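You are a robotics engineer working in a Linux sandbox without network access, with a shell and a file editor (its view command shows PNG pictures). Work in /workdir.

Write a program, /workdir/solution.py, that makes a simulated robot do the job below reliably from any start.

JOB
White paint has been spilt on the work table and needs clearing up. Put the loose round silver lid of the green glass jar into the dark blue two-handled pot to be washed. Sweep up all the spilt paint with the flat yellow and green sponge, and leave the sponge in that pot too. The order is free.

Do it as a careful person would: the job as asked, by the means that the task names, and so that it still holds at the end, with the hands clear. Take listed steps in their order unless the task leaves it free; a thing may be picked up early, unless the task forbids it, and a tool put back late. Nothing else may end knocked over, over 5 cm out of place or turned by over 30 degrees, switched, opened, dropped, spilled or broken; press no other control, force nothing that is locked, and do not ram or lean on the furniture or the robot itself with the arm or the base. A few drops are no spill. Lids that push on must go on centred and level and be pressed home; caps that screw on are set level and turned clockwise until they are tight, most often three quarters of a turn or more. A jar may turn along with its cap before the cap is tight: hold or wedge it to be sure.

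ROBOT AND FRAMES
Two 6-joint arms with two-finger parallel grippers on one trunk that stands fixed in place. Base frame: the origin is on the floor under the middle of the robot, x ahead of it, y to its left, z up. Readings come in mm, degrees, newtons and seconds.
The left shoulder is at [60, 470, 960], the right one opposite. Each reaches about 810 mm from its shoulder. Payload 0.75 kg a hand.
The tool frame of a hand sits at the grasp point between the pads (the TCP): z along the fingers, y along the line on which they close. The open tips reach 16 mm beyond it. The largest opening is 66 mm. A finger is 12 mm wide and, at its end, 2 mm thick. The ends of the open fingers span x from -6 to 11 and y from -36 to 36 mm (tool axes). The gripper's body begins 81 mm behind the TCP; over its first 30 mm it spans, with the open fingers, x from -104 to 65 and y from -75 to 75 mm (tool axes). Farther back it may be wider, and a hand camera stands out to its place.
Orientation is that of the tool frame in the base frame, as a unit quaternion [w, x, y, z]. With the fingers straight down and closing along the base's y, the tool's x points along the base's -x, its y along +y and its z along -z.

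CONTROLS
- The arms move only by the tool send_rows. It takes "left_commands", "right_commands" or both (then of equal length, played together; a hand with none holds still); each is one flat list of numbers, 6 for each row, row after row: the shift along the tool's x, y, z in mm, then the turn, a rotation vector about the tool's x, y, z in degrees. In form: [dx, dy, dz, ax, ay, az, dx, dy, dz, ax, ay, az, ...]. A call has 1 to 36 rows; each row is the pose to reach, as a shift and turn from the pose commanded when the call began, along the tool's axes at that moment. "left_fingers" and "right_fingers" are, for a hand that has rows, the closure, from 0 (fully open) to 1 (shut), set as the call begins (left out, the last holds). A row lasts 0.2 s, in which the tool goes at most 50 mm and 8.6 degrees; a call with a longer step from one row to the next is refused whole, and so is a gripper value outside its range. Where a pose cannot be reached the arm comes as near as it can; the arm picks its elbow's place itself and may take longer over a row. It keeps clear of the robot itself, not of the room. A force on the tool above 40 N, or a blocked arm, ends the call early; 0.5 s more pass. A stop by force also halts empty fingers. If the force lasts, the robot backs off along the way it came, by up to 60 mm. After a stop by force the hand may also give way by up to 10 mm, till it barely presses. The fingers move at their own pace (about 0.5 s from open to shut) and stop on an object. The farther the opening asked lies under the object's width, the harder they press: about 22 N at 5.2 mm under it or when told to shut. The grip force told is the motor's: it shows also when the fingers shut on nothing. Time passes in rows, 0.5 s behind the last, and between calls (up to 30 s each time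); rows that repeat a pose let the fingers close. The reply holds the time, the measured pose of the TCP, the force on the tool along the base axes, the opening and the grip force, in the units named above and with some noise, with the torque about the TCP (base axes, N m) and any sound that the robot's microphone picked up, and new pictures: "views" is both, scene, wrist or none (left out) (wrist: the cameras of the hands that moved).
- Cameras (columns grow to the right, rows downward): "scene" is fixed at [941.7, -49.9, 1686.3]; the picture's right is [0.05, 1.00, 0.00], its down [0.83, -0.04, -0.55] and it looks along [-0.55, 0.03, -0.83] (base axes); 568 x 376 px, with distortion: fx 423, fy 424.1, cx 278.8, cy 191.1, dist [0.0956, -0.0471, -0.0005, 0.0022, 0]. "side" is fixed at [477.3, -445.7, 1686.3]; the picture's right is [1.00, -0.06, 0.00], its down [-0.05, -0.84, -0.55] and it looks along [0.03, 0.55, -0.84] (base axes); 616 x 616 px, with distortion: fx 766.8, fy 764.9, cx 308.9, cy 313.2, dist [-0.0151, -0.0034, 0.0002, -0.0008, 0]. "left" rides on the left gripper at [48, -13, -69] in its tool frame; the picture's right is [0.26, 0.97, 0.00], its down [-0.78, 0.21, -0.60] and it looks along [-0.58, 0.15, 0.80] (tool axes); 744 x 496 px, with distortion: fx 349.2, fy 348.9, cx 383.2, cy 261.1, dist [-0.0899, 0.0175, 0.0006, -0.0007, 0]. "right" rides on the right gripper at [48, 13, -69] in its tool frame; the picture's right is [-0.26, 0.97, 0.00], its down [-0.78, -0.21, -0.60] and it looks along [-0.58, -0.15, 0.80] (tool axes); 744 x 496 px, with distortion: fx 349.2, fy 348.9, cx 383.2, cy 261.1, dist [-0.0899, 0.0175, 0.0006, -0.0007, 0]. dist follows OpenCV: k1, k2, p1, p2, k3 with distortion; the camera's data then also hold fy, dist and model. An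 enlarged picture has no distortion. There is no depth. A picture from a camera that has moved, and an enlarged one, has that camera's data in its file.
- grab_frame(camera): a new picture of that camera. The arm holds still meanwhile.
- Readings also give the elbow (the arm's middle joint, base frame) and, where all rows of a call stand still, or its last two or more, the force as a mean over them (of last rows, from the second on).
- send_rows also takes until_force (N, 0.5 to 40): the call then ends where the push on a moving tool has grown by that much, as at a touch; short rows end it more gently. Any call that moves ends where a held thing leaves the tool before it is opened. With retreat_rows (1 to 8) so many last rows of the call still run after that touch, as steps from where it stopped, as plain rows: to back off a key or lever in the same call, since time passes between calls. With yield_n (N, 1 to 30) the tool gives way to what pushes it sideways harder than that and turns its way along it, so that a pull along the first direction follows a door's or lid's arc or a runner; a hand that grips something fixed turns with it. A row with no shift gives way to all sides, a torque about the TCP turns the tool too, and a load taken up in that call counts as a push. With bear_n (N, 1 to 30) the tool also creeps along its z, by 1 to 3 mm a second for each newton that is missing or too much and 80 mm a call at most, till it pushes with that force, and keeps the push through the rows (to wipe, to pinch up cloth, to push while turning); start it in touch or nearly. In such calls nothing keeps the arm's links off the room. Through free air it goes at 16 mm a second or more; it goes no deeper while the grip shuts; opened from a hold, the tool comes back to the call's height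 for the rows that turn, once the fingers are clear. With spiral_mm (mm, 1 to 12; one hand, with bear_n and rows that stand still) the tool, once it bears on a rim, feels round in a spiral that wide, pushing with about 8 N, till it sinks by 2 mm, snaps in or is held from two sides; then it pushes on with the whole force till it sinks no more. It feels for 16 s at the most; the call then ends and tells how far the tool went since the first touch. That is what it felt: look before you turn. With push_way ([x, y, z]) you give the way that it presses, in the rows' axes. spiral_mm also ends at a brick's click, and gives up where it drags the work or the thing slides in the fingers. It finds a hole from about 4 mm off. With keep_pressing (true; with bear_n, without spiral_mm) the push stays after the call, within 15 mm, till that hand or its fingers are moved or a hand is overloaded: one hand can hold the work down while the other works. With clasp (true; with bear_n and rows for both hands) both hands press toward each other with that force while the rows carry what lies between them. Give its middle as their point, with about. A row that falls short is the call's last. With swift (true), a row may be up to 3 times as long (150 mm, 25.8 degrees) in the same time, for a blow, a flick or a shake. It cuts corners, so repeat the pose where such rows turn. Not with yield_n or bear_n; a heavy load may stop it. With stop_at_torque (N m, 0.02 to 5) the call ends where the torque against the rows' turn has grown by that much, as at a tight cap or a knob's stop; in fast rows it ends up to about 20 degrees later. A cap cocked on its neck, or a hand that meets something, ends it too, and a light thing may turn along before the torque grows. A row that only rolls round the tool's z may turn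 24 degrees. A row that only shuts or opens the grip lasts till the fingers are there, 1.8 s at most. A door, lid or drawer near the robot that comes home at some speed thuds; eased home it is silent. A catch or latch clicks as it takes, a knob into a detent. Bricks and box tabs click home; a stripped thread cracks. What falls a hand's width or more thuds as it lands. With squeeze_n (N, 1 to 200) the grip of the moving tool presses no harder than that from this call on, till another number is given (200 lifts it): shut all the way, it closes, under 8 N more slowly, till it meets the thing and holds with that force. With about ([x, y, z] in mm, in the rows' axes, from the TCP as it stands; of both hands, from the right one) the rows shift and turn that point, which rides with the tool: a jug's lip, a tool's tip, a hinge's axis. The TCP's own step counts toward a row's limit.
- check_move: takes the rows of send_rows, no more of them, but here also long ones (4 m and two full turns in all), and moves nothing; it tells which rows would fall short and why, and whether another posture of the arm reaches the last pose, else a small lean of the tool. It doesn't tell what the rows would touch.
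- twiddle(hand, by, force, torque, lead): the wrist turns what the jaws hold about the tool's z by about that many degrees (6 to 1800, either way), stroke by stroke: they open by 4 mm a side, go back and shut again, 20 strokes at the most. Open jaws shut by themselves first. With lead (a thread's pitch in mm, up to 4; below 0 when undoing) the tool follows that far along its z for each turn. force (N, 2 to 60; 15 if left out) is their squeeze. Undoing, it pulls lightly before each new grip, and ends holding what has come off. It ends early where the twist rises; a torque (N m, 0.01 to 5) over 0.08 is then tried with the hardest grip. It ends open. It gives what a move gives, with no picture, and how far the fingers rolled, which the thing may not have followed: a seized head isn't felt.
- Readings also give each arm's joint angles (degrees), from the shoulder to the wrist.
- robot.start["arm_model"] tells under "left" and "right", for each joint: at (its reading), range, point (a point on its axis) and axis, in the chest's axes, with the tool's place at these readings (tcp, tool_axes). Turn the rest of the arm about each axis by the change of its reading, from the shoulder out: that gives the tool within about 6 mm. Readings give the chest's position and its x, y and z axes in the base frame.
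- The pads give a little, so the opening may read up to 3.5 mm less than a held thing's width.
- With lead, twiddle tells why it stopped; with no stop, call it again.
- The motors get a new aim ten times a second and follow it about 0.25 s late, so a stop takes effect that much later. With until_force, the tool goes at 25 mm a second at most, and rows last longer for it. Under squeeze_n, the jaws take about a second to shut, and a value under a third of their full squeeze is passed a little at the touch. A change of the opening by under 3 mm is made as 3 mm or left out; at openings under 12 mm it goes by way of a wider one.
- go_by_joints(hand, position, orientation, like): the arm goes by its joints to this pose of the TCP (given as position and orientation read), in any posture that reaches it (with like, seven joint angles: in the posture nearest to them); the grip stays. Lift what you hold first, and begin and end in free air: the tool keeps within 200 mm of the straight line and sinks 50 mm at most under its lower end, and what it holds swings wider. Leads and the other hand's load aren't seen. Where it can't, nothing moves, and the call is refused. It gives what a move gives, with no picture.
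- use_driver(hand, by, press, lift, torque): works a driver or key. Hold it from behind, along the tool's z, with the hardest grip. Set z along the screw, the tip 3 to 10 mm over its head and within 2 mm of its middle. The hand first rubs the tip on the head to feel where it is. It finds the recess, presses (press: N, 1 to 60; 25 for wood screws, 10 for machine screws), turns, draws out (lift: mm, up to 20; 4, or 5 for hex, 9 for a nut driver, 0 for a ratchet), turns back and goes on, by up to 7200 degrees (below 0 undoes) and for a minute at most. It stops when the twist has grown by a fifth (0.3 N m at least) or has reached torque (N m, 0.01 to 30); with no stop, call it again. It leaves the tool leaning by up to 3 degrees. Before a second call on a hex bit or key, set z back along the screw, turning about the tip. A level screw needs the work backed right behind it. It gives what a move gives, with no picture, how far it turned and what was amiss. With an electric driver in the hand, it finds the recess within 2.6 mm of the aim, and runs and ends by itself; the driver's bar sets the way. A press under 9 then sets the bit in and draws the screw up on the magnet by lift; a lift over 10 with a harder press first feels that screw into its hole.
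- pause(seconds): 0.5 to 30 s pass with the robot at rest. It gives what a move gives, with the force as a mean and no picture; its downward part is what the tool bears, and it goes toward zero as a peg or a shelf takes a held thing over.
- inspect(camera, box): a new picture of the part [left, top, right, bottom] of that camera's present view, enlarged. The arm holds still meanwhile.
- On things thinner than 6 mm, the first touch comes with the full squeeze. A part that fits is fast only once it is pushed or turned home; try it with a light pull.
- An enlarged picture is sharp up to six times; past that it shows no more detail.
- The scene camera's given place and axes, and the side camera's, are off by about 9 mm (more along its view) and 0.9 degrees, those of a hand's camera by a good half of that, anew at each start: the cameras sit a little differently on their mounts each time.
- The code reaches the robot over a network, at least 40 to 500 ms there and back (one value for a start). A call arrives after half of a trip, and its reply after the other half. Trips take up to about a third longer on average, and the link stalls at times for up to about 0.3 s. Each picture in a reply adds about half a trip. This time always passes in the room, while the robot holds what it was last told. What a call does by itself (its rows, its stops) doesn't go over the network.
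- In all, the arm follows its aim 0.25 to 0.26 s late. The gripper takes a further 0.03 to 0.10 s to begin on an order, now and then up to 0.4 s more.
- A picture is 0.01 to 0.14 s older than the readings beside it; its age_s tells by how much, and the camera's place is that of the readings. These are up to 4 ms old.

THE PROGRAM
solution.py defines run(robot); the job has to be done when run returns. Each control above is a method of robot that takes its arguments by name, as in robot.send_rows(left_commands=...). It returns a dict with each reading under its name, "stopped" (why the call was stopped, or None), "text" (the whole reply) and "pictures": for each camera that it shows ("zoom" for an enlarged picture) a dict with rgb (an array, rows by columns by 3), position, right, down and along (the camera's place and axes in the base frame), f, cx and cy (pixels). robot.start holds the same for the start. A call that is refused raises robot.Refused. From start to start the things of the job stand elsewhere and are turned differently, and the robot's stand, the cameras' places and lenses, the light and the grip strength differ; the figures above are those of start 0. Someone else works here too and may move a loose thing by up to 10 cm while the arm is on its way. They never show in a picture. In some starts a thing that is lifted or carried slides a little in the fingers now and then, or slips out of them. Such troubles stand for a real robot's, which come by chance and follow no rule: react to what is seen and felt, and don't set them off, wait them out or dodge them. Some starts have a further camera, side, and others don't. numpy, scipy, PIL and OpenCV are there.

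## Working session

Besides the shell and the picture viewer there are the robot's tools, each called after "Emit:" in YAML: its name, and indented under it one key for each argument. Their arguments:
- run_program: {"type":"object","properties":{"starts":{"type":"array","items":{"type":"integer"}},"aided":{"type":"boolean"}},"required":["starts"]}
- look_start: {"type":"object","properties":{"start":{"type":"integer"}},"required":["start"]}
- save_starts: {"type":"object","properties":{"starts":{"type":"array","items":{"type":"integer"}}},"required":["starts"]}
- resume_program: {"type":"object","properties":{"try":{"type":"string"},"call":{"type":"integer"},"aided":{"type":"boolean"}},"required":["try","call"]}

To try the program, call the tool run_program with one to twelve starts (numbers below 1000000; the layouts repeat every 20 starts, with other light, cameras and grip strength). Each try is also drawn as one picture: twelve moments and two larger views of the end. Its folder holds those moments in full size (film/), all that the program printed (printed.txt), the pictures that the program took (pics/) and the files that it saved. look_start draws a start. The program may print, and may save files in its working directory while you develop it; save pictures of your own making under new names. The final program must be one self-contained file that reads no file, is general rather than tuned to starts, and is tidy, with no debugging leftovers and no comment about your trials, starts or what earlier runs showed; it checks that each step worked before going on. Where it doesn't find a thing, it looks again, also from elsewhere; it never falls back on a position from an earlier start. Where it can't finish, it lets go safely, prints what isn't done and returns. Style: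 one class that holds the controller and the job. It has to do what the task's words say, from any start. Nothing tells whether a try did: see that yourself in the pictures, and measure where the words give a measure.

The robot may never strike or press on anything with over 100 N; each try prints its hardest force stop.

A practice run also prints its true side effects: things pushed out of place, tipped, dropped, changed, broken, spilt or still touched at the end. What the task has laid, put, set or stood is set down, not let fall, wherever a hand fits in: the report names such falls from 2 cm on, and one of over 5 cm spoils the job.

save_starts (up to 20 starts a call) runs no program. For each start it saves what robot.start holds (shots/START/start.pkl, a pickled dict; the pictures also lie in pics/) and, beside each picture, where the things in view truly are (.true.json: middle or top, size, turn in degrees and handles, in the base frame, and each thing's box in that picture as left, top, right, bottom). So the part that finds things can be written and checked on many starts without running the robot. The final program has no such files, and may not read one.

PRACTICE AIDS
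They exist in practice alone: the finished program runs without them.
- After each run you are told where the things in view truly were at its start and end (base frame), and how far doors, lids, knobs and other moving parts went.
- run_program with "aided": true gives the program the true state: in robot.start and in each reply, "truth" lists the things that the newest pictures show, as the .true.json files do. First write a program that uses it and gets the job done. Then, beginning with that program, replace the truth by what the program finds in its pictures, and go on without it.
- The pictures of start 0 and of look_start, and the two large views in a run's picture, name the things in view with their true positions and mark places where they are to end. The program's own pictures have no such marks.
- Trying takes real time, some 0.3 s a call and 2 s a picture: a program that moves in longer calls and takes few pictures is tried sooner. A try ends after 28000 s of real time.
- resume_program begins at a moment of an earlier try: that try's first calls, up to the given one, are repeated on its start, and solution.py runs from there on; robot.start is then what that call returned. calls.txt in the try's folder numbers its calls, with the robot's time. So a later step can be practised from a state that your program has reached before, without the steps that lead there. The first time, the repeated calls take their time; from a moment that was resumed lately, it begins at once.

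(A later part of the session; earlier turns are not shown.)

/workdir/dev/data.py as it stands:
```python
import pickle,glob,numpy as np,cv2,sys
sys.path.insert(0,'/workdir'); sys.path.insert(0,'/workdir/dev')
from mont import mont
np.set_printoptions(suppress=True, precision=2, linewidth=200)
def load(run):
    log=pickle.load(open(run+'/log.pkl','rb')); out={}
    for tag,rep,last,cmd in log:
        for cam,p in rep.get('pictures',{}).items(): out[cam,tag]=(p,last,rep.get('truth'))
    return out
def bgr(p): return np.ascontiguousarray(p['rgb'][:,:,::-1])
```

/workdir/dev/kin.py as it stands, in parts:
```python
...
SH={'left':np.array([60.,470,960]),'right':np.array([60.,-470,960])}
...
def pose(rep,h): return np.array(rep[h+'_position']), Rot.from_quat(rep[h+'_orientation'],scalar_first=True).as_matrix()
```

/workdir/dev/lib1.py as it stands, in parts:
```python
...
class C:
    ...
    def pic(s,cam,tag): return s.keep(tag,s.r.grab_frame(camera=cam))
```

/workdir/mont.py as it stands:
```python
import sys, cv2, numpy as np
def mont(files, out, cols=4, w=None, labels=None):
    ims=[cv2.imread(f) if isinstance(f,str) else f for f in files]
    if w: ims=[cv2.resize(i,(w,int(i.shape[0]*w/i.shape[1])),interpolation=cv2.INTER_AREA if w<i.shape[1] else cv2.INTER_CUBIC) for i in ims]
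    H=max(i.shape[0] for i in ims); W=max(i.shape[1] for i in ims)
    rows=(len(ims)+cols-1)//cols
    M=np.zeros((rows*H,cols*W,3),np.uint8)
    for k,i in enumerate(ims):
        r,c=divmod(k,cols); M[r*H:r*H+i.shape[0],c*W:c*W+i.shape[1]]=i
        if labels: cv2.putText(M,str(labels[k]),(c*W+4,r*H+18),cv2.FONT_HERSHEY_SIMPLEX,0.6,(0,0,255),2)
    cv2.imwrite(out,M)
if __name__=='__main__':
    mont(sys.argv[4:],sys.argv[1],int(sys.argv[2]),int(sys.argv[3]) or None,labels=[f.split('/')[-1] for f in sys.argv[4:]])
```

View /workdir/view/a.png

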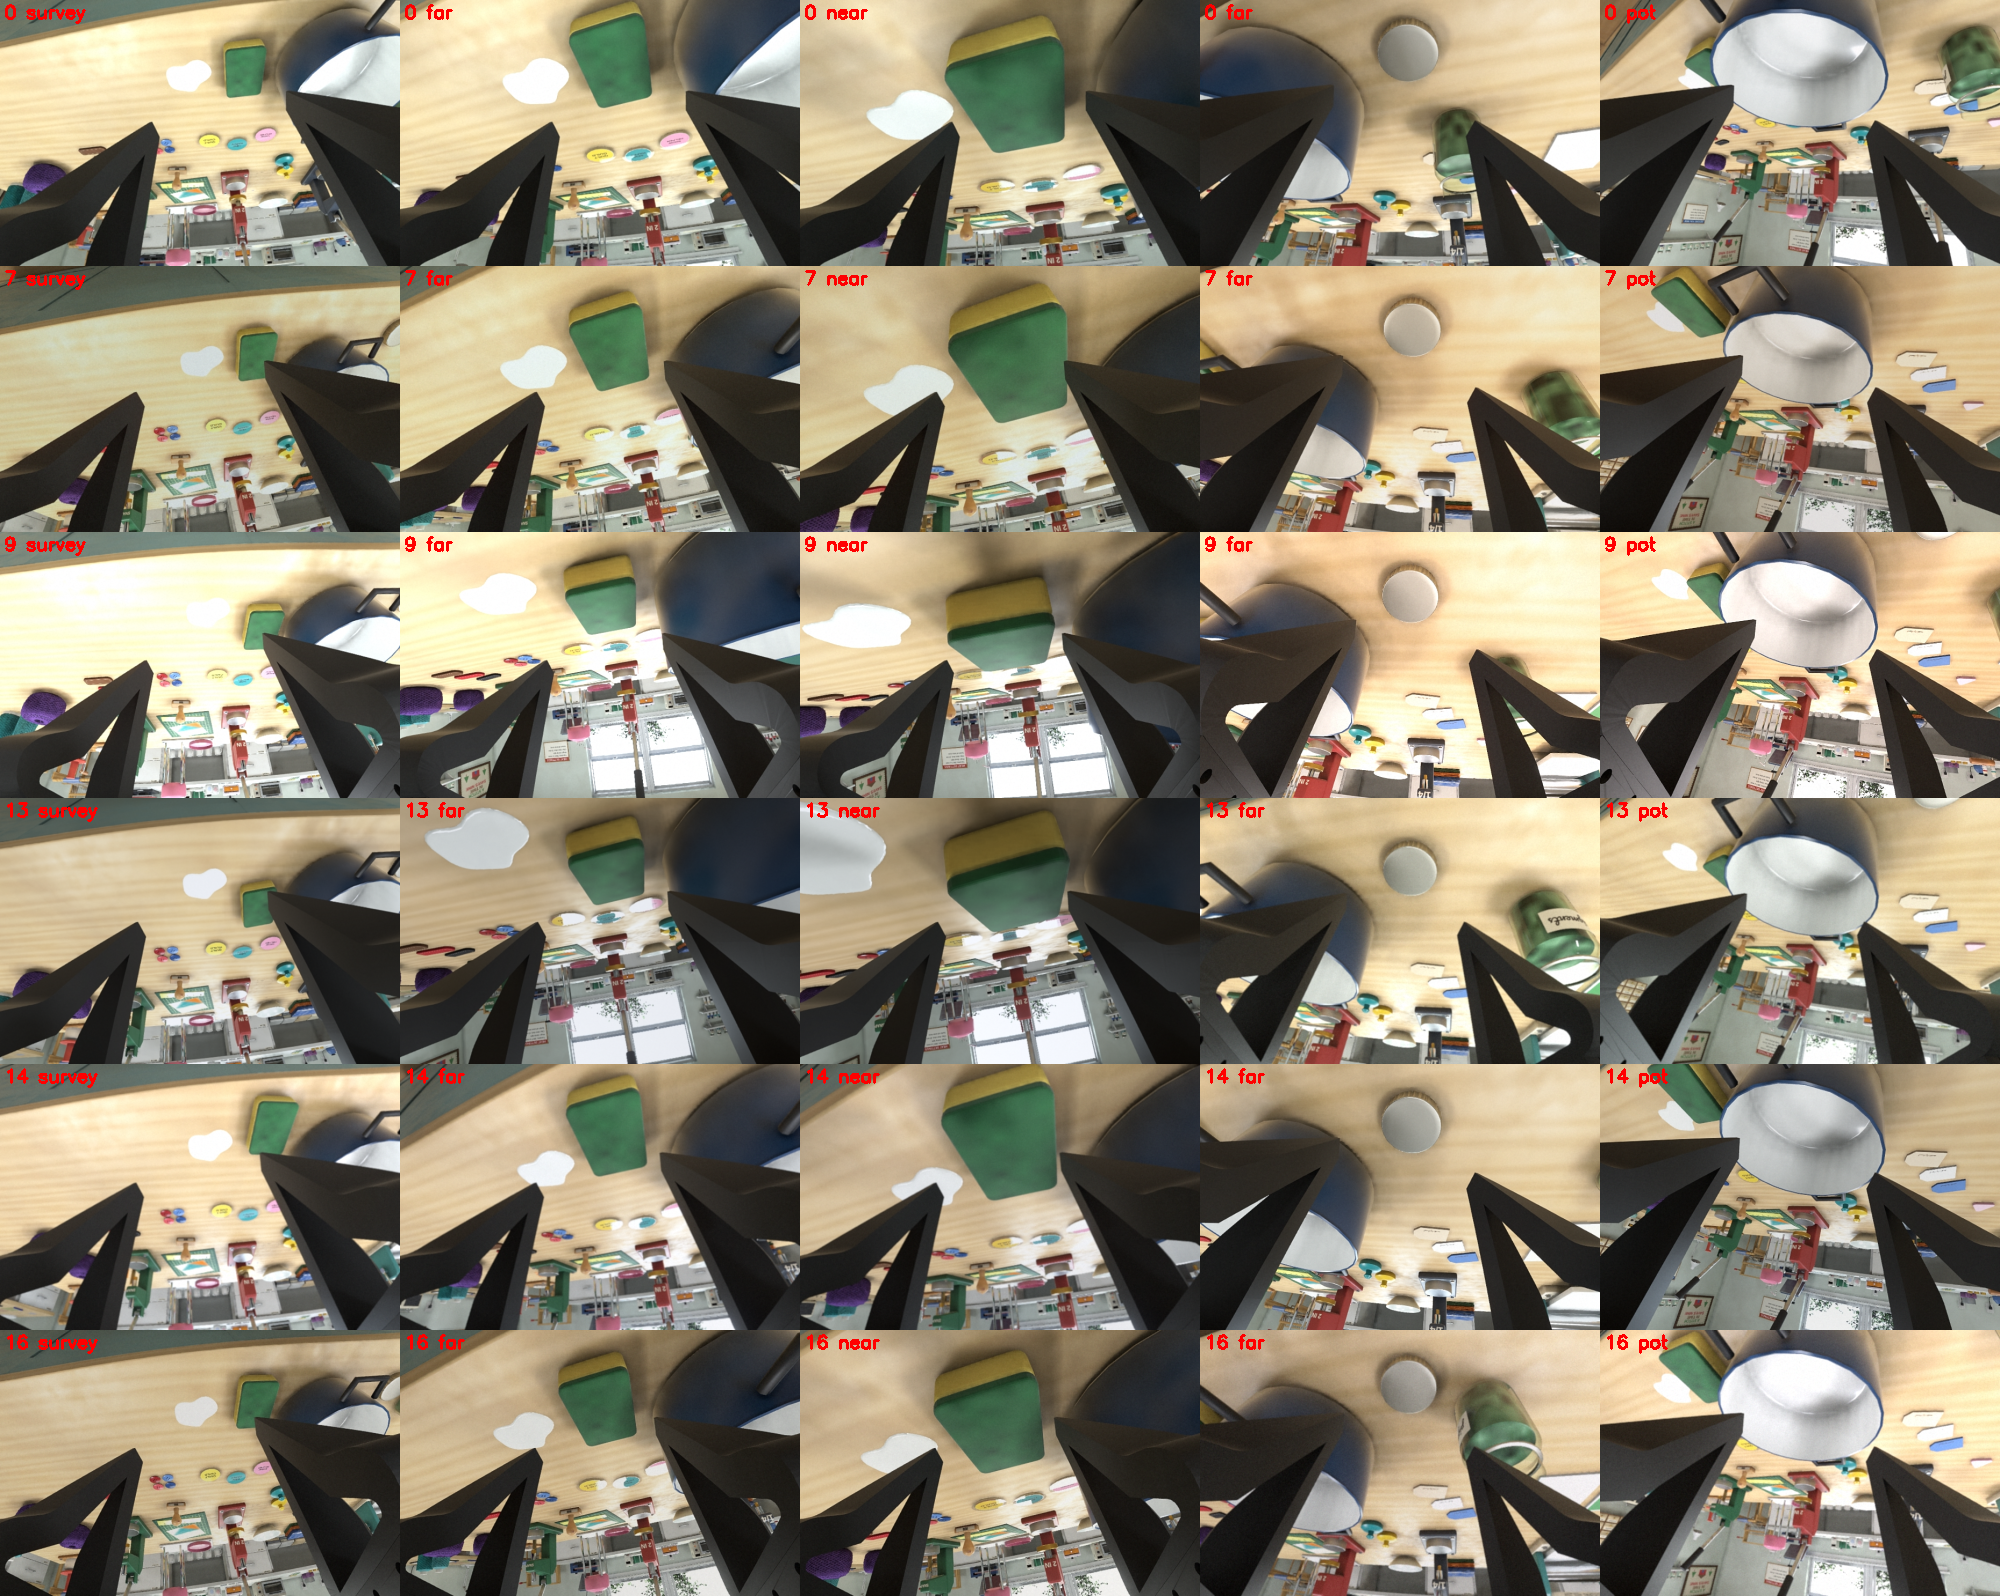

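```bash
cd /workdir; python3 - <<'E'
import sys; sys.path.insert(0,'dev')
from data import *
ims=[];lab=[]
g=lambda i:(255*(i/255.)**0.6).astype('uint8')
for s in (3,):
    d=load(f'runs/004_start{s}')
    for k in [('right','open'),('right','half'),('right','shut'),('left','near'),('left','half'),('left','shut')]:
        ims.append(g(bgr(d[k][0])[100:400,170:600])); lab.append(f'{s} {k[1]}')
mont(ims,'view/a.png',3,w=645,labels=lab)
E
```

```text
(no output)
```

View /workdir/view/a.png

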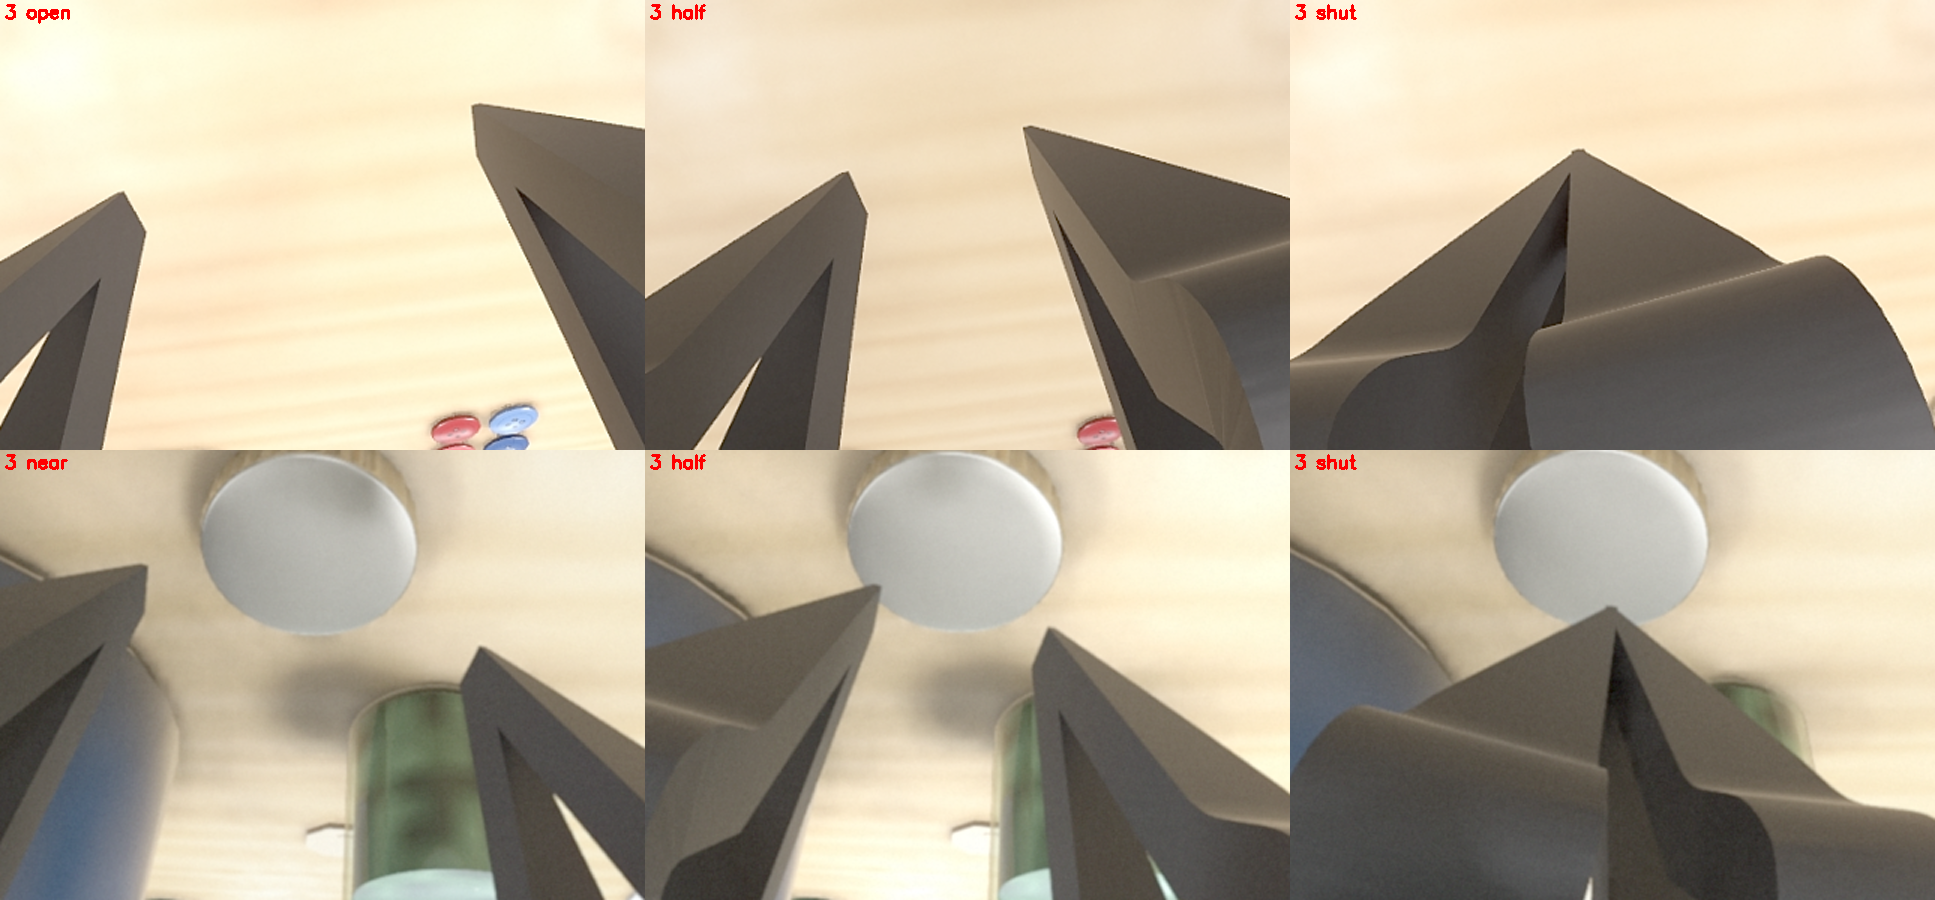

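```bash
cd /workdir; cat > dev/vis0.py <<'E'
from types import SimpleNamespace as NS
from scipy.optimize import least_squares
from scipy.ndimage import gaussian_filter1d
import cv2
def turn(v): return Rot.from_rotvec(v,degrees=True).as_matrix()
def lens(pic):
    return NS(f=np.array([pic['f'],pic.get('fy',pic['f'])]),c=np.array([pic['cx'],pic['cy']]),dist=np.array(pic.get('dist',np.zeros(5)),float))
def proj(L,Pc):
    xy=Pc[...,:2]/np.maximum(Pc[...,2:],1.); x,y=xy[...,0],xy[...,1]; r2=np.minimum(x*x+y*y,2.); k1,k2,p1,p2,k3=L.dist
    g=1+r2*(k1+r2*(k2+r2*k3))
    return np.stack([x*g+2*p1*x*y+p2*(r2+2*x*x),y*g+p1*(r2+2*y*y)+2*p2*x*y],-1)*L.f+L.c
def sample(img,px):
    m=np.ascontiguousarray(px,np.float32).reshape(-1,px.shape[-2],2)
    return cv2.remap(img,m,None,cv2.INTER_LINEAR,borderMode=cv2.BORDER_CONSTANT,borderValue=(np.nan,)*4).reshape(px.shape[:-1]+img.shape[2:])
def axes(pic): return Rot.from_matrix(np.array([pic['right'],pic['down'],pic['along']]).T).as_matrix()
def find_edges(img,px,n,reach):
    off=np.arange(-reach-2,reach+2.01,.5)
    prof=sample(img,px[:,None]+n[:,None]*off[:,None]); d=np.nan_to_num(gaussian_filter1d(prof,1.5,axis=1,order=1,mode='nearest'))*2
    k=np.argmax(d[:,3:-3],1)+3; i=np.arange(len(k)); a,b,c=d[i,k-1],d[i,k],d[i,k+1]
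    return off[k]+.25*np.clip((a-c)/np.minimum(a-2*b+c,-1e-9),-1,1), b
E
cat > dev/fing.py <<'E'
import sys; sys.path.insert(0,'dev')
from data import *
from kin import *
exec(open('dev/vis0.py').read())
def finger(m,w):
    xa,za,xb,zb,t,y0,d1x,d1y,d3x,d3y=m; P=[];T=[]
    for s in (1,-1):
        S=np.array([1,s,1.]); o=np.array([0,w/2+y0,0])
        A=np.array([xa,t,za]); Ai=np.array([xa,0,za]); B=np.array([xb,0,zb]); d1=np.array([d1x,d1y,-1]); d3=np.array([d3x,d3y,-1])
        for k in np.linspace(2,20,8): P.append((A+k*d1+o)*S); T.append(-d1*S*s)
        for k in np.linspace(.2,.8,6): P.append((Ai+k*(B-Ai)+o)*S); T.append((B-Ai)*S*s)
        for k in np.linspace(2,28,8): P.append((B+k*d3+o)*S); T.append(d3*S*s)
    P=np.array(P);T=np.array(T); return P,T/np.linalg.norm(T,axis=1)[:,None]
def px(cam,x,P): return proj(cam.L,(P-cam.p-x[:3])@(turn(x[3:])@cam.R))
def outline(cam,x,P,T):
    a=px(cam,x,P); t=px(cam,x,P+T*.1)-a; t/=np.linalg.norm(t,axis=-1)[...,None]; return a,np.stack([-t[...,1],t[...,0]],-1)
cams=[]
NOM={}
for h in SH:
    ps=[];Rs=[]
    for run in glob.glob('runs/004*'):
        for k,(p,last,_) in load(run).items():
            if k[0]==h:
                tp,tR=pose(last,h); ps.append(tR.T@(p['position']-tp)); Rs.append(tR.T@axes(p))
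    print(h,np.mean(ps,0),np.std(ps,0),np.round(Rot.from_matrix(Rs).mean().as_matrix().T,4).tolist()); NOM[h]=(np.mean(ps,0),Rot.from_matrix(Rs).mean().as_matrix())
for run in sorted(glob.glob('runs/004*')):
    d=load(run)
    for h in SH:
        G=lambda t:d[h,t][0]['rgb'].astype('float32').mean(2)
        op=np.max([G(t) for t in ('survey','near','far')+(('open',) if h=='right' else ('pot',))],0)
        cams.append(NS(name=run[-7:]+h,L=lens(d[h,'half'][0]),p=NOM[h][0],R=NOM[h][1],ims=[(op,66.),(G('half'),d[h,'half'][1][h+'_grip_width'])],x=np.zeros(6)))
m=np.array([8,16,-3,16,1,0,.35,.35,-.35,0.])
if len(sys.argv)>1: m=np.array(eval(sys.argv[1]))
for c in cams:
    P,T=finger(m,66); g=np.arange(-14,14.1,1.); X=np.stack(np.meshgrid(g,g,np.arange(-20,20.1,2)),-1).reshape(-1,3)
    a=proj(c.L,(P[None]-c.p-X[:,None])@c.R); _,n=outline(c,np.zeros(6),P,T)
    im=cv2.GaussianBlur(np.minimum(c.ims[0][0],130),(0,0),2)
    sc=np.nanmean(sample(im,a+4*n)-sample(im,a-4*n),1); c.x[:3]=X[np.nanargmax(sc)]
for reach in (10,6,4,3,2):
    obs=[]
    for i,c in enumerate(cams):
        for im,w in c.ims:
            P,T=finger(m,w); a,n=outline(c,c.x,P,T); o,s=find_edges(im,a,n,reach); obs.append((i,w,a+n*o[:,None],n,(s>12)*1.))
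    def res(v):
        mm=v[:10]; X=v[10:].reshape(-1,6); F={w:finger(mm,w)[0] for w in {o[1] for o in obs}}
        r=[((px(cams[i],X[i],F[w])-t)*n).sum(1)*wt/.5 for i,w,t,n,wt in obs]
        return np.concatenate(r+[(X/[4,4,5,.35,.35,.35]).ravel()*.5,[(mm[1]-16)*10,(mm[3]-16)*10]])
    v=least_squares(res,np.r_[m,np.ravel([c.x for c in cams])],loss='soft_l1',max_nfev=15).x; m=v[:10]
    for c,x in zip(cams,v[10:].reshape(-1,6)): c.x=x
    print(reach,m,np.median(np.abs(res(v)))*.5)
print(m.round(3).tolist())
ims=[]
for c in cams:
    print(c.name,c.x,c.x[:3]@c.R)
    im=cv2.cvtColor(c.ims[0][0].astype('uint8'),cv2.COLOR_GRAY2BGR)
    for q in px(c,c.x,finger(m,66)[0]): cv2.circle(im,tuple(np.round(q).astype(int)),1,(0,0,255),-1)
    ims.append(im[120:360,150:640])
mont(ims[:8],'view/a.png',4)
E
python3 dev/fing.py
```

```text
left [ 47.75 -12.32 -69.36] [0.9  0.64 0.44] [[0.256, 0.9667, 0.0005], [-0.7755, 0.2057, -0.597], [-0.5771, 0.1525, 0.8023]]
right [ 47.86  12.75 -69.37] [0.39 0.5  0.23] [[-0.2561, 0.9667, 0.0005], [-0.7756, -0.2052, -0.597], [-0.577, -0.1533, 0.8022]]
10 [ 8.31 16.89 -1.21 16.21  1.36 -0.03  0.2   0.52 -0.38  0.1 ] 0.17797283241010092
6 [ 8.11 15.62 -1.66 15.58  2.24 -0.08  0.21  0.42 -0.35  0.1 ] 0.09636921827788966
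4 [ 7.63 16.   -2.16 16.    2.08 -0.07  0.2   0.43 -0.36  0.1 ] 0.08721791436509069
3 [ 7.63 16.   -2.16 16.    2.08 -0.07  0.2   0.43 -0.36  0.1 ] 0.08667989252012356
2 [ 7.63 16.   -2.16 16.    2.09 -0.07  0.2   0.43 -0.36  0.1 ] 0.08506244449782091
[7.634, 15.996, -2.157, 16.004, 2.086, -0.073, 0.203, 0.431, -0.356, 0.098]
_start0left [-3.99  1.94  8.88  0.12 -0.64 -0.23] [ 0.86 -1.81  9.72]
_start0right [ 0.4  -6.04  4.75  0.58 -0.18 -0.21] [-5.94 -1.91  4.51]
start13left [ 5.31 -0.63 -5.47  0.12  0.09  0.06] [ 0.75 -0.98 -7.55]
start13right [ 0.06  0.96  3.39 -0.11 -0.12 -0.42] [ 0.91 -2.27  2.53]
start14left [-7.42  1.55  2.19  0.06 -0.42 -0.05] [-0.4   4.76  6.28]
start14right [-1.    3.42 -1.82 -0.06  0.05 -0.37] [ 3.56  1.16 -1.41]
start16left [-4.29 -0.54  1.31  0.09  0.36 -0.27] [-1.62  2.44  3.44]
start16right [-0.57  5.72 -4.73 -0.19 -0.15  0.31] [ 5.68  2.09 -4.34]
start17left [ 4.03 -2.22 -1.27 -0.35  0.5  -0.09] [-1.12 -2.83 -3.69]
start17right [-1.46 -1.06 -5.12 -0.01  0.16  0.29] [-0.65  4.41 -3.1 ]
_start3left [ 4.54 -0.46 -4.22 -0.24  0.12 -0.32] [ 0.72 -1.1  -6.07]
_start3right [-0.03  3.89  0.05 -0.11 -0.18  0.18] [ 3.77 -0.8  -0.53]
_start7left [-2.39 -1.19  4.08 -0.17  0.23  0.18] [-1.76 -0.82  4.47]
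_start7right [0.11 3.46 2.64 0.18 0.35 0.22] [ 3.32 -2.37  1.53]
_start9left [ 0.06 -5.21 -4.15 -0.07 -0.37  0.29] [-5.03  1.36 -4.16]
_start9right [ 7.6   2.9  -4.75  0.22  0.06 -0.07] [ 0.86 -3.66 -8.64]
```

View /workdir/view/a.png

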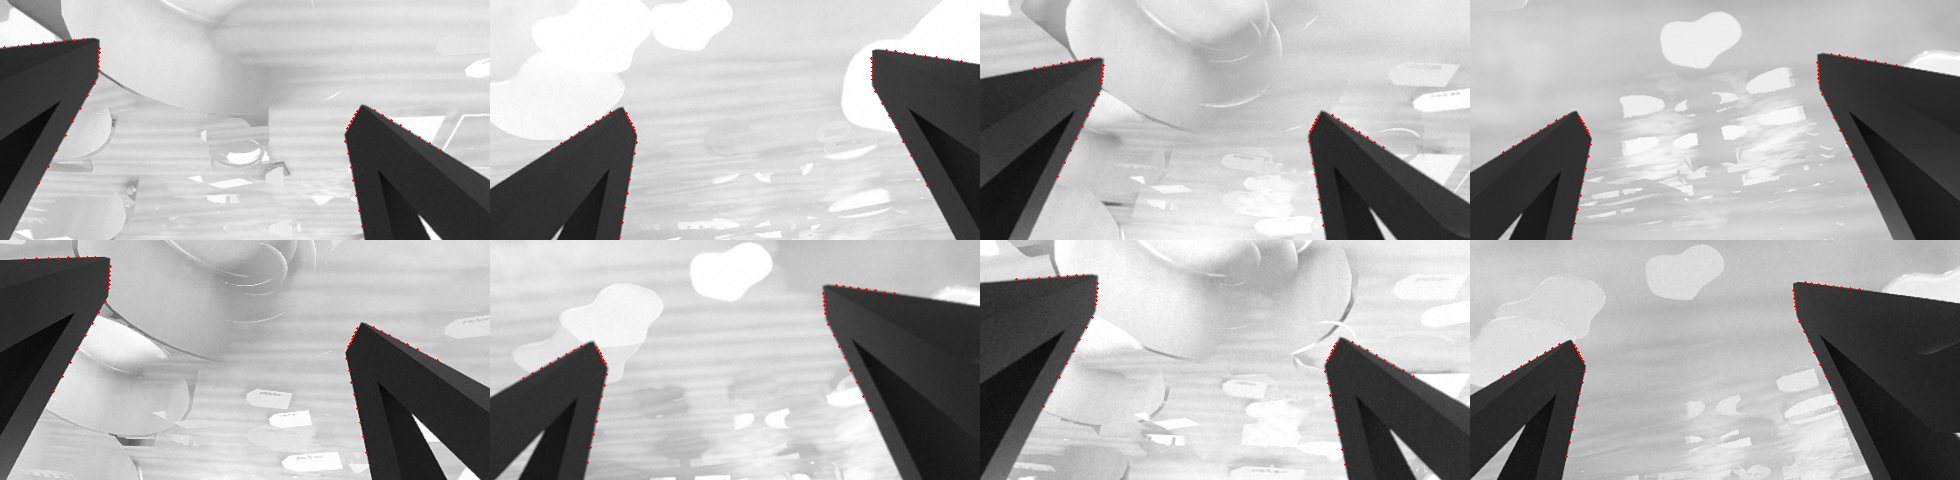

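```bash
cd /workdir; cat >> dev/vis0.py <<'E'
def finger_outline(w):
    P=[];T=[]
    for s in (1,-1):
        S=np.array([1,s,1.])
        for a,d,ks,way in (((7.6,2.0,16),(.2,.43,-1),np.linspace(2,20,8),-1),((7.6,-.07,16),(-1,0,0),np.linspace(2,8,6),1),((-2.15,-.07,16),(-.356,.098,-1),np.linspace(2,28,8),1)):
            for k in ks: P.append((np.array(a)+[0,w/2,0]+k*np.array(d))*S); T.append(np.array(d)*S*s*way)
    P=np.array(P);T=np.array(T); return P,T/np.linalg.norm(T,axis=1)[:,None]
def normals(f,P,T):
    a=f(P); t=f(P+T*.1)-a; t/=np.linalg.norm(t,axis=-1)[...,None]+1e-12; return a,np.stack([-t[...,1],t[...,0]],-1)
def calib(pics,nom):
    L=lens(pics[0]); im=np.max([p['rgb'].astype('float32').mean(2) for p in pics],0)
    px=lambda x,P: proj(L,(P-nom[0]-x[:3])@(turn(x[3:])@nom[1]))
    P,T=finger_outline(66); g=np.arange(-18,18.1,1.2); X=np.stack(np.meshgrid(g,g,np.arange(-20,20.1,2)),-1).reshape(-1,3)
    a=proj(L,(P[None]-nom[0]-X[:,None])@nom[1]); x=np.zeros(6); _,n=normals(lambda P:px(x,P),P,T)
    b=cv2.GaussianBlur(np.minimum(im,130),(0,0),2)
    x[:3]=X[np.nanargmax(np.nanmean(sample(b,a+4*n)-sample(b,a-4*n),1))]
    for reach in (8,4,2):
        a,n=normals(lambda P:px(x,P),P,T); o,s=find_edges(im,a,n,reach); t=a+n*o[:,None]
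        x=least_squares(lambda x:np.r_[((px(x,P)-t)*n).sum(1)*(s>8)/.4,x/[6,6,6,.35,.35,.35]],x,loss='soft_l1').x
    return nom[0]+x[:3],turn(x[3:])@nom[1]
def ring(a,b,r,z,n=5):
    out=[]
    for k,(sx,sy) in enumerate(((1,1),(-1,1),(-1,-1),(1,-1))):
        t=np.radians(90*k+np.linspace(0,90,n)); out.append(np.c_[sx*(a-r)+r*np.cos(t),sy*(b-r)+r*np.sin(t),np.full(n,z)])
    return np.vstack(out)
def hull_points(f,V,step=6.):
    """returns weights (i,j,t) along the hull"""
    a=f(V); idx=cv2.convexHull(a.astype('float32'),returnPoints=False)[:,0]; j=np.roll(idx,-1)
    ln=np.linalg.norm(a[j]-a[idx],axis=1); cum=np.r_[0,np.cumsum(ln)]; s=np.arange(step/2,cum[-1],step); k=np.searchsorted(cum,s)-1
    t=(s-cum[k])/ln[k]; d=(a[j]-a[idx])[k]/ln[k,None]
    return idx[k],j[k],t,np.c_[d[:,1],-d[:,0]]
E
cat > dev/sp.py <<'E'
import sys; sys.path.insert(0,'dev')
from data import *
from kin import *
exec(open('dev/vis0.py').read())
def sponge(m):
    a,b,r,z1,z2,bev,ya,yb,yr,z0=m
    G=np.vstack([ring(a,b,r,z1),ring(a,b,r,z2-bev),ring(a-bev,b-bev,r-bev,z2)])
    Y=np.vstack([ring(ya,yb,yr,z1),ring(ya,yb,yr,z0)])
    return G,np.vstack([G,Y])
m=np.array([45,30,6,24,31,1.5,45,30,6,1.])
V=[]
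for run in sorted(glob.glob('runs/004*')):
    d=load(run); h='right'; p,last,tr=d[h,'start']; tp,tR=pose(last,h)
    mount=calib([d[h,t][0] for t in ('survey','near','far','open')],(tR.T@(p['position']-tp),tR.T@axes(p)))
    t=[x for x in tr if x['name']=='sponge'][0]; co=np.array(t['corners'])[:,:2]; e=max([co[1]-co[0],co[2]-co[1]],key=np.linalg.norm); yaw=np.degrees(np.arctan(e[1]/e[0]))
    for tag in ('survey','far','near'):
        p,last,_=d[h,tag]; rgb=cv2.GaussianBlur(p['rgb'].astype('float32'),(0,0),.7); r,g,b=np.moveaxis(rgb,2,0)
        green=np.clip((g-np.maximum(r,b))/(g+10),-.05,.2); whole=np.clip((g-b)/(g+10),.3,.55)
        V.append(NS(name=run[-7:]+tag,L=lens(p),T=pose(last,h),mount=mount,o=np.array([*co.mean(0),860]),Ro=turn([0,0,yaw]),ch=[-green,-whole],x=np.zeros(6),rgb=p['rgb']))
def px(v,x,P):
    R=turn(x[3:])@v.T[1]; p=v.T[0]+x[:3]
    return proj(v.L,(P@v.Ro.T+v.o-p-R@v.mount[0])@(R@v.mount[1]))
for it,reach in enumerate((30,20,12,6,4,3,2,2)):
    obs=[]
    for v in V:
        ob=[]
        for k,W in enumerate(sponge(m)):
            i,j,t,n=hull_points(lambda P:px(v,v.x,P),W); 
            if k==1:
                ok=(i>=60)&(j>=60); i,j,t,n=i[ok],j[ok],t[ok],n[ok]
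            a=px(v,v.x,W[i]+(W[j]-W[i])*t[:,None]); o,s=find_edges(v.ch[k],a,n,reach); ob.append((i,j,t,n,a+n*o[:,None],(s>.02)*1.))
        v.ob=ob
    def one(v,x,mm):
        return np.concatenate([((px(v,x,W[i]+(W[j]-W[i])*t[:,None])-tg)*n).sum(1)*w/.7 for W,(i,j,t,n,tg,w) in zip(sponge(mm),v.ob)]+[x/[10,10,10,3,3,3]])
    for v in V: v.x=least_squares(lambda x:one(v,x,m),v.x,loss='soft_l1' if reach>5 else 'cauchy').x
    if it>=4:
        from scipy.linalg import block_diag
        free=[1,2,3,5,6,7,8,9]
        def res(z):
            mm=m.copy(); mm[free]=z[:8]; return np.concatenate([one(v,x,mm) for v,x in zip(V,z[8:].reshape(-1,6))])
        S=block_diag(*[np.ones((len(one(v,v.x,m)),6)) for v in V]); S=np.c_[np.ones((len(S),8)),S]
        z=least_squares(res,np.r_[m[free],np.ravel([v.x for v in V])],loss='cauchy',jac_sparsity=S,max_nfev=20,x_scale='jac').x; m[free]=z[:8]
        for v,x in zip(V,z[8:].reshape(-1,6)): v.x=x
        print(m,np.median(np.abs(res(z)))*.7)
ims=[]
for v in V:
    print('%16s'%v.name,v.x, 'tool',v.x[3:]@v.T[1])
    im=np.ascontiguousarray(v.rgb[:,:,::-1]); im=cv2.resize(im,None,fx=2,fy=2)
    for W,(i,j,t,n,tg,w) in zip(sponge(m),v.ob):
        for q in px(v,v.x,W[i]+(W[j]-W[i])*t[:,None]): cv2.circle(im,tuple(np.round(q*2+.5).astype(int)),1,(0,0,255),-1)
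    ims.append(im[0:620,480:1100])
mont([ims[k] for k in (0,1,2,4,5,23)],'view/a.png',3)
E
time python3 dev/sp.py
```

```text
[45.   30.4   7.38 24.04 31.    1.87 44.73 30.39  7.12  1.11] 0.23475702411810517
[45.   30.5   7.76 24.08 31.    1.82 44.58 30.71  8.38  1.19] 0.16567032030596537
[45.   30.49  7.72 24.09 31.    1.72 44.57 30.79  8.55  1.24] 0.16200485877850382
[45.   30.47  7.68 24.11 31.    1.62 44.57 30.86  8.67  1.28] 0.16181795633120635
   _start0survey [  5.15   2.6  -20.76   0.17  -2.63  -1.74] tool [ 0.71 -2.62  1.6 ]
      _start0far [  3.94   0.98 -10.64  -0.09  -2.34  -1.3 ] tool [ 0.53 -2.34  1.2 ]
     _start0near [ 3.75  1.21 -6.15 -0.09 -2.04 -0.97] tool [ 0.43 -2.03  0.9 ]
   start13survey [  7.6    3.18 -18.1    1.76   0.79   1.6 ] tool [-2.21  0.49 -1.08]
      start13far [ 10.17  -6.68 -10.5    0.75   1.23   0.09] tool [-0.73  1.12  0.53]
     start13near [ 8.47 -6.97 -7.59  0.69  1.57  0.02] tool [-0.65  1.47  0.58]
   start14survey [  1.95   2.91 -15.31  -0.42  -0.1   -0.48] tool [ 0.54 -0.03  0.36]
      start14far [  6.16  -5.02 -10.2   -0.27  -0.21  -0.31] tool [ 0.35 -0.24  0.19]
     start14near [ 5.97 -4.9  -6.73 -0.3   0.03 -0.62] tool [ 0.53 -0.    0.44]
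   start16survey [  1.03   7.19 -17.29   3.18  -0.93   1.43] tool [-3.24 -1.46 -0.63]
      start16far [  2.69  -1.35 -12.6    2.34   0.19   1.29] tool [-2.65  0.34 -0.07]
     start16near [ 2.58 -2.05 -8.01  2.61  0.07  0.94] tool [-2.73  0.25  0.38]
   start17survey [  0.71   0.28 -21.26   0.64  -1.54  -2.48] tool [ 0.27 -1.64  2.48]
      start17far [  4.61  -2.83 -11.54   0.26  -1.2   -2.02] tool [ 0.65 -1.2   1.94]
     start17near [ 4.52 -2.53 -7.75  0.38 -0.8  -1.94] tool [ 0.51 -0.8   1.91]
   _start3survey [  4.04   5.51 -19.34   4.4   -0.16  -0.16] tool [-4.13 -0.89  1.23]
      _start3far [ 4.33 -0.95 -9.65  3.61  0.58 -0.54] tool [-2.79 -0.4   2.39]
     _start3near [ 4.01 -1.75 -6.46  3.7   0.66 -0.72] tool [-2.79 -0.37  2.59]
   _start7survey [  1.94  -1.01 -20.01   4.77   3.08   1.23] tool [-5.36  2.26  0.13]
      _start7far [  5.97  -9.8  -14.82   3.51   4.23  -0.1 ] tool [-3.12  4.24  1.58]
     _start7near [  5.82 -10.49 -10.37   3.7    4.38  -0.81] tool [-2.98  4.38  2.35]
   _start9survey [  8.56   5.71 -19.19  -0.7   -1.72   2.25] tool [ 0.38 -1.56 -2.43]
      _start9far [ 7.89 -0.22 -7.3  -1.43 -1.15  2.5 ] tool [-0.62 -1.2  -2.79]
     _start9near [ 6.54  0.4  -3.77 -1.52 -0.84  2.44] tool [-0.47 -0.89 -2.83]
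real	0m22.862s
user	0m22.612s
sys	0m0.533s
```

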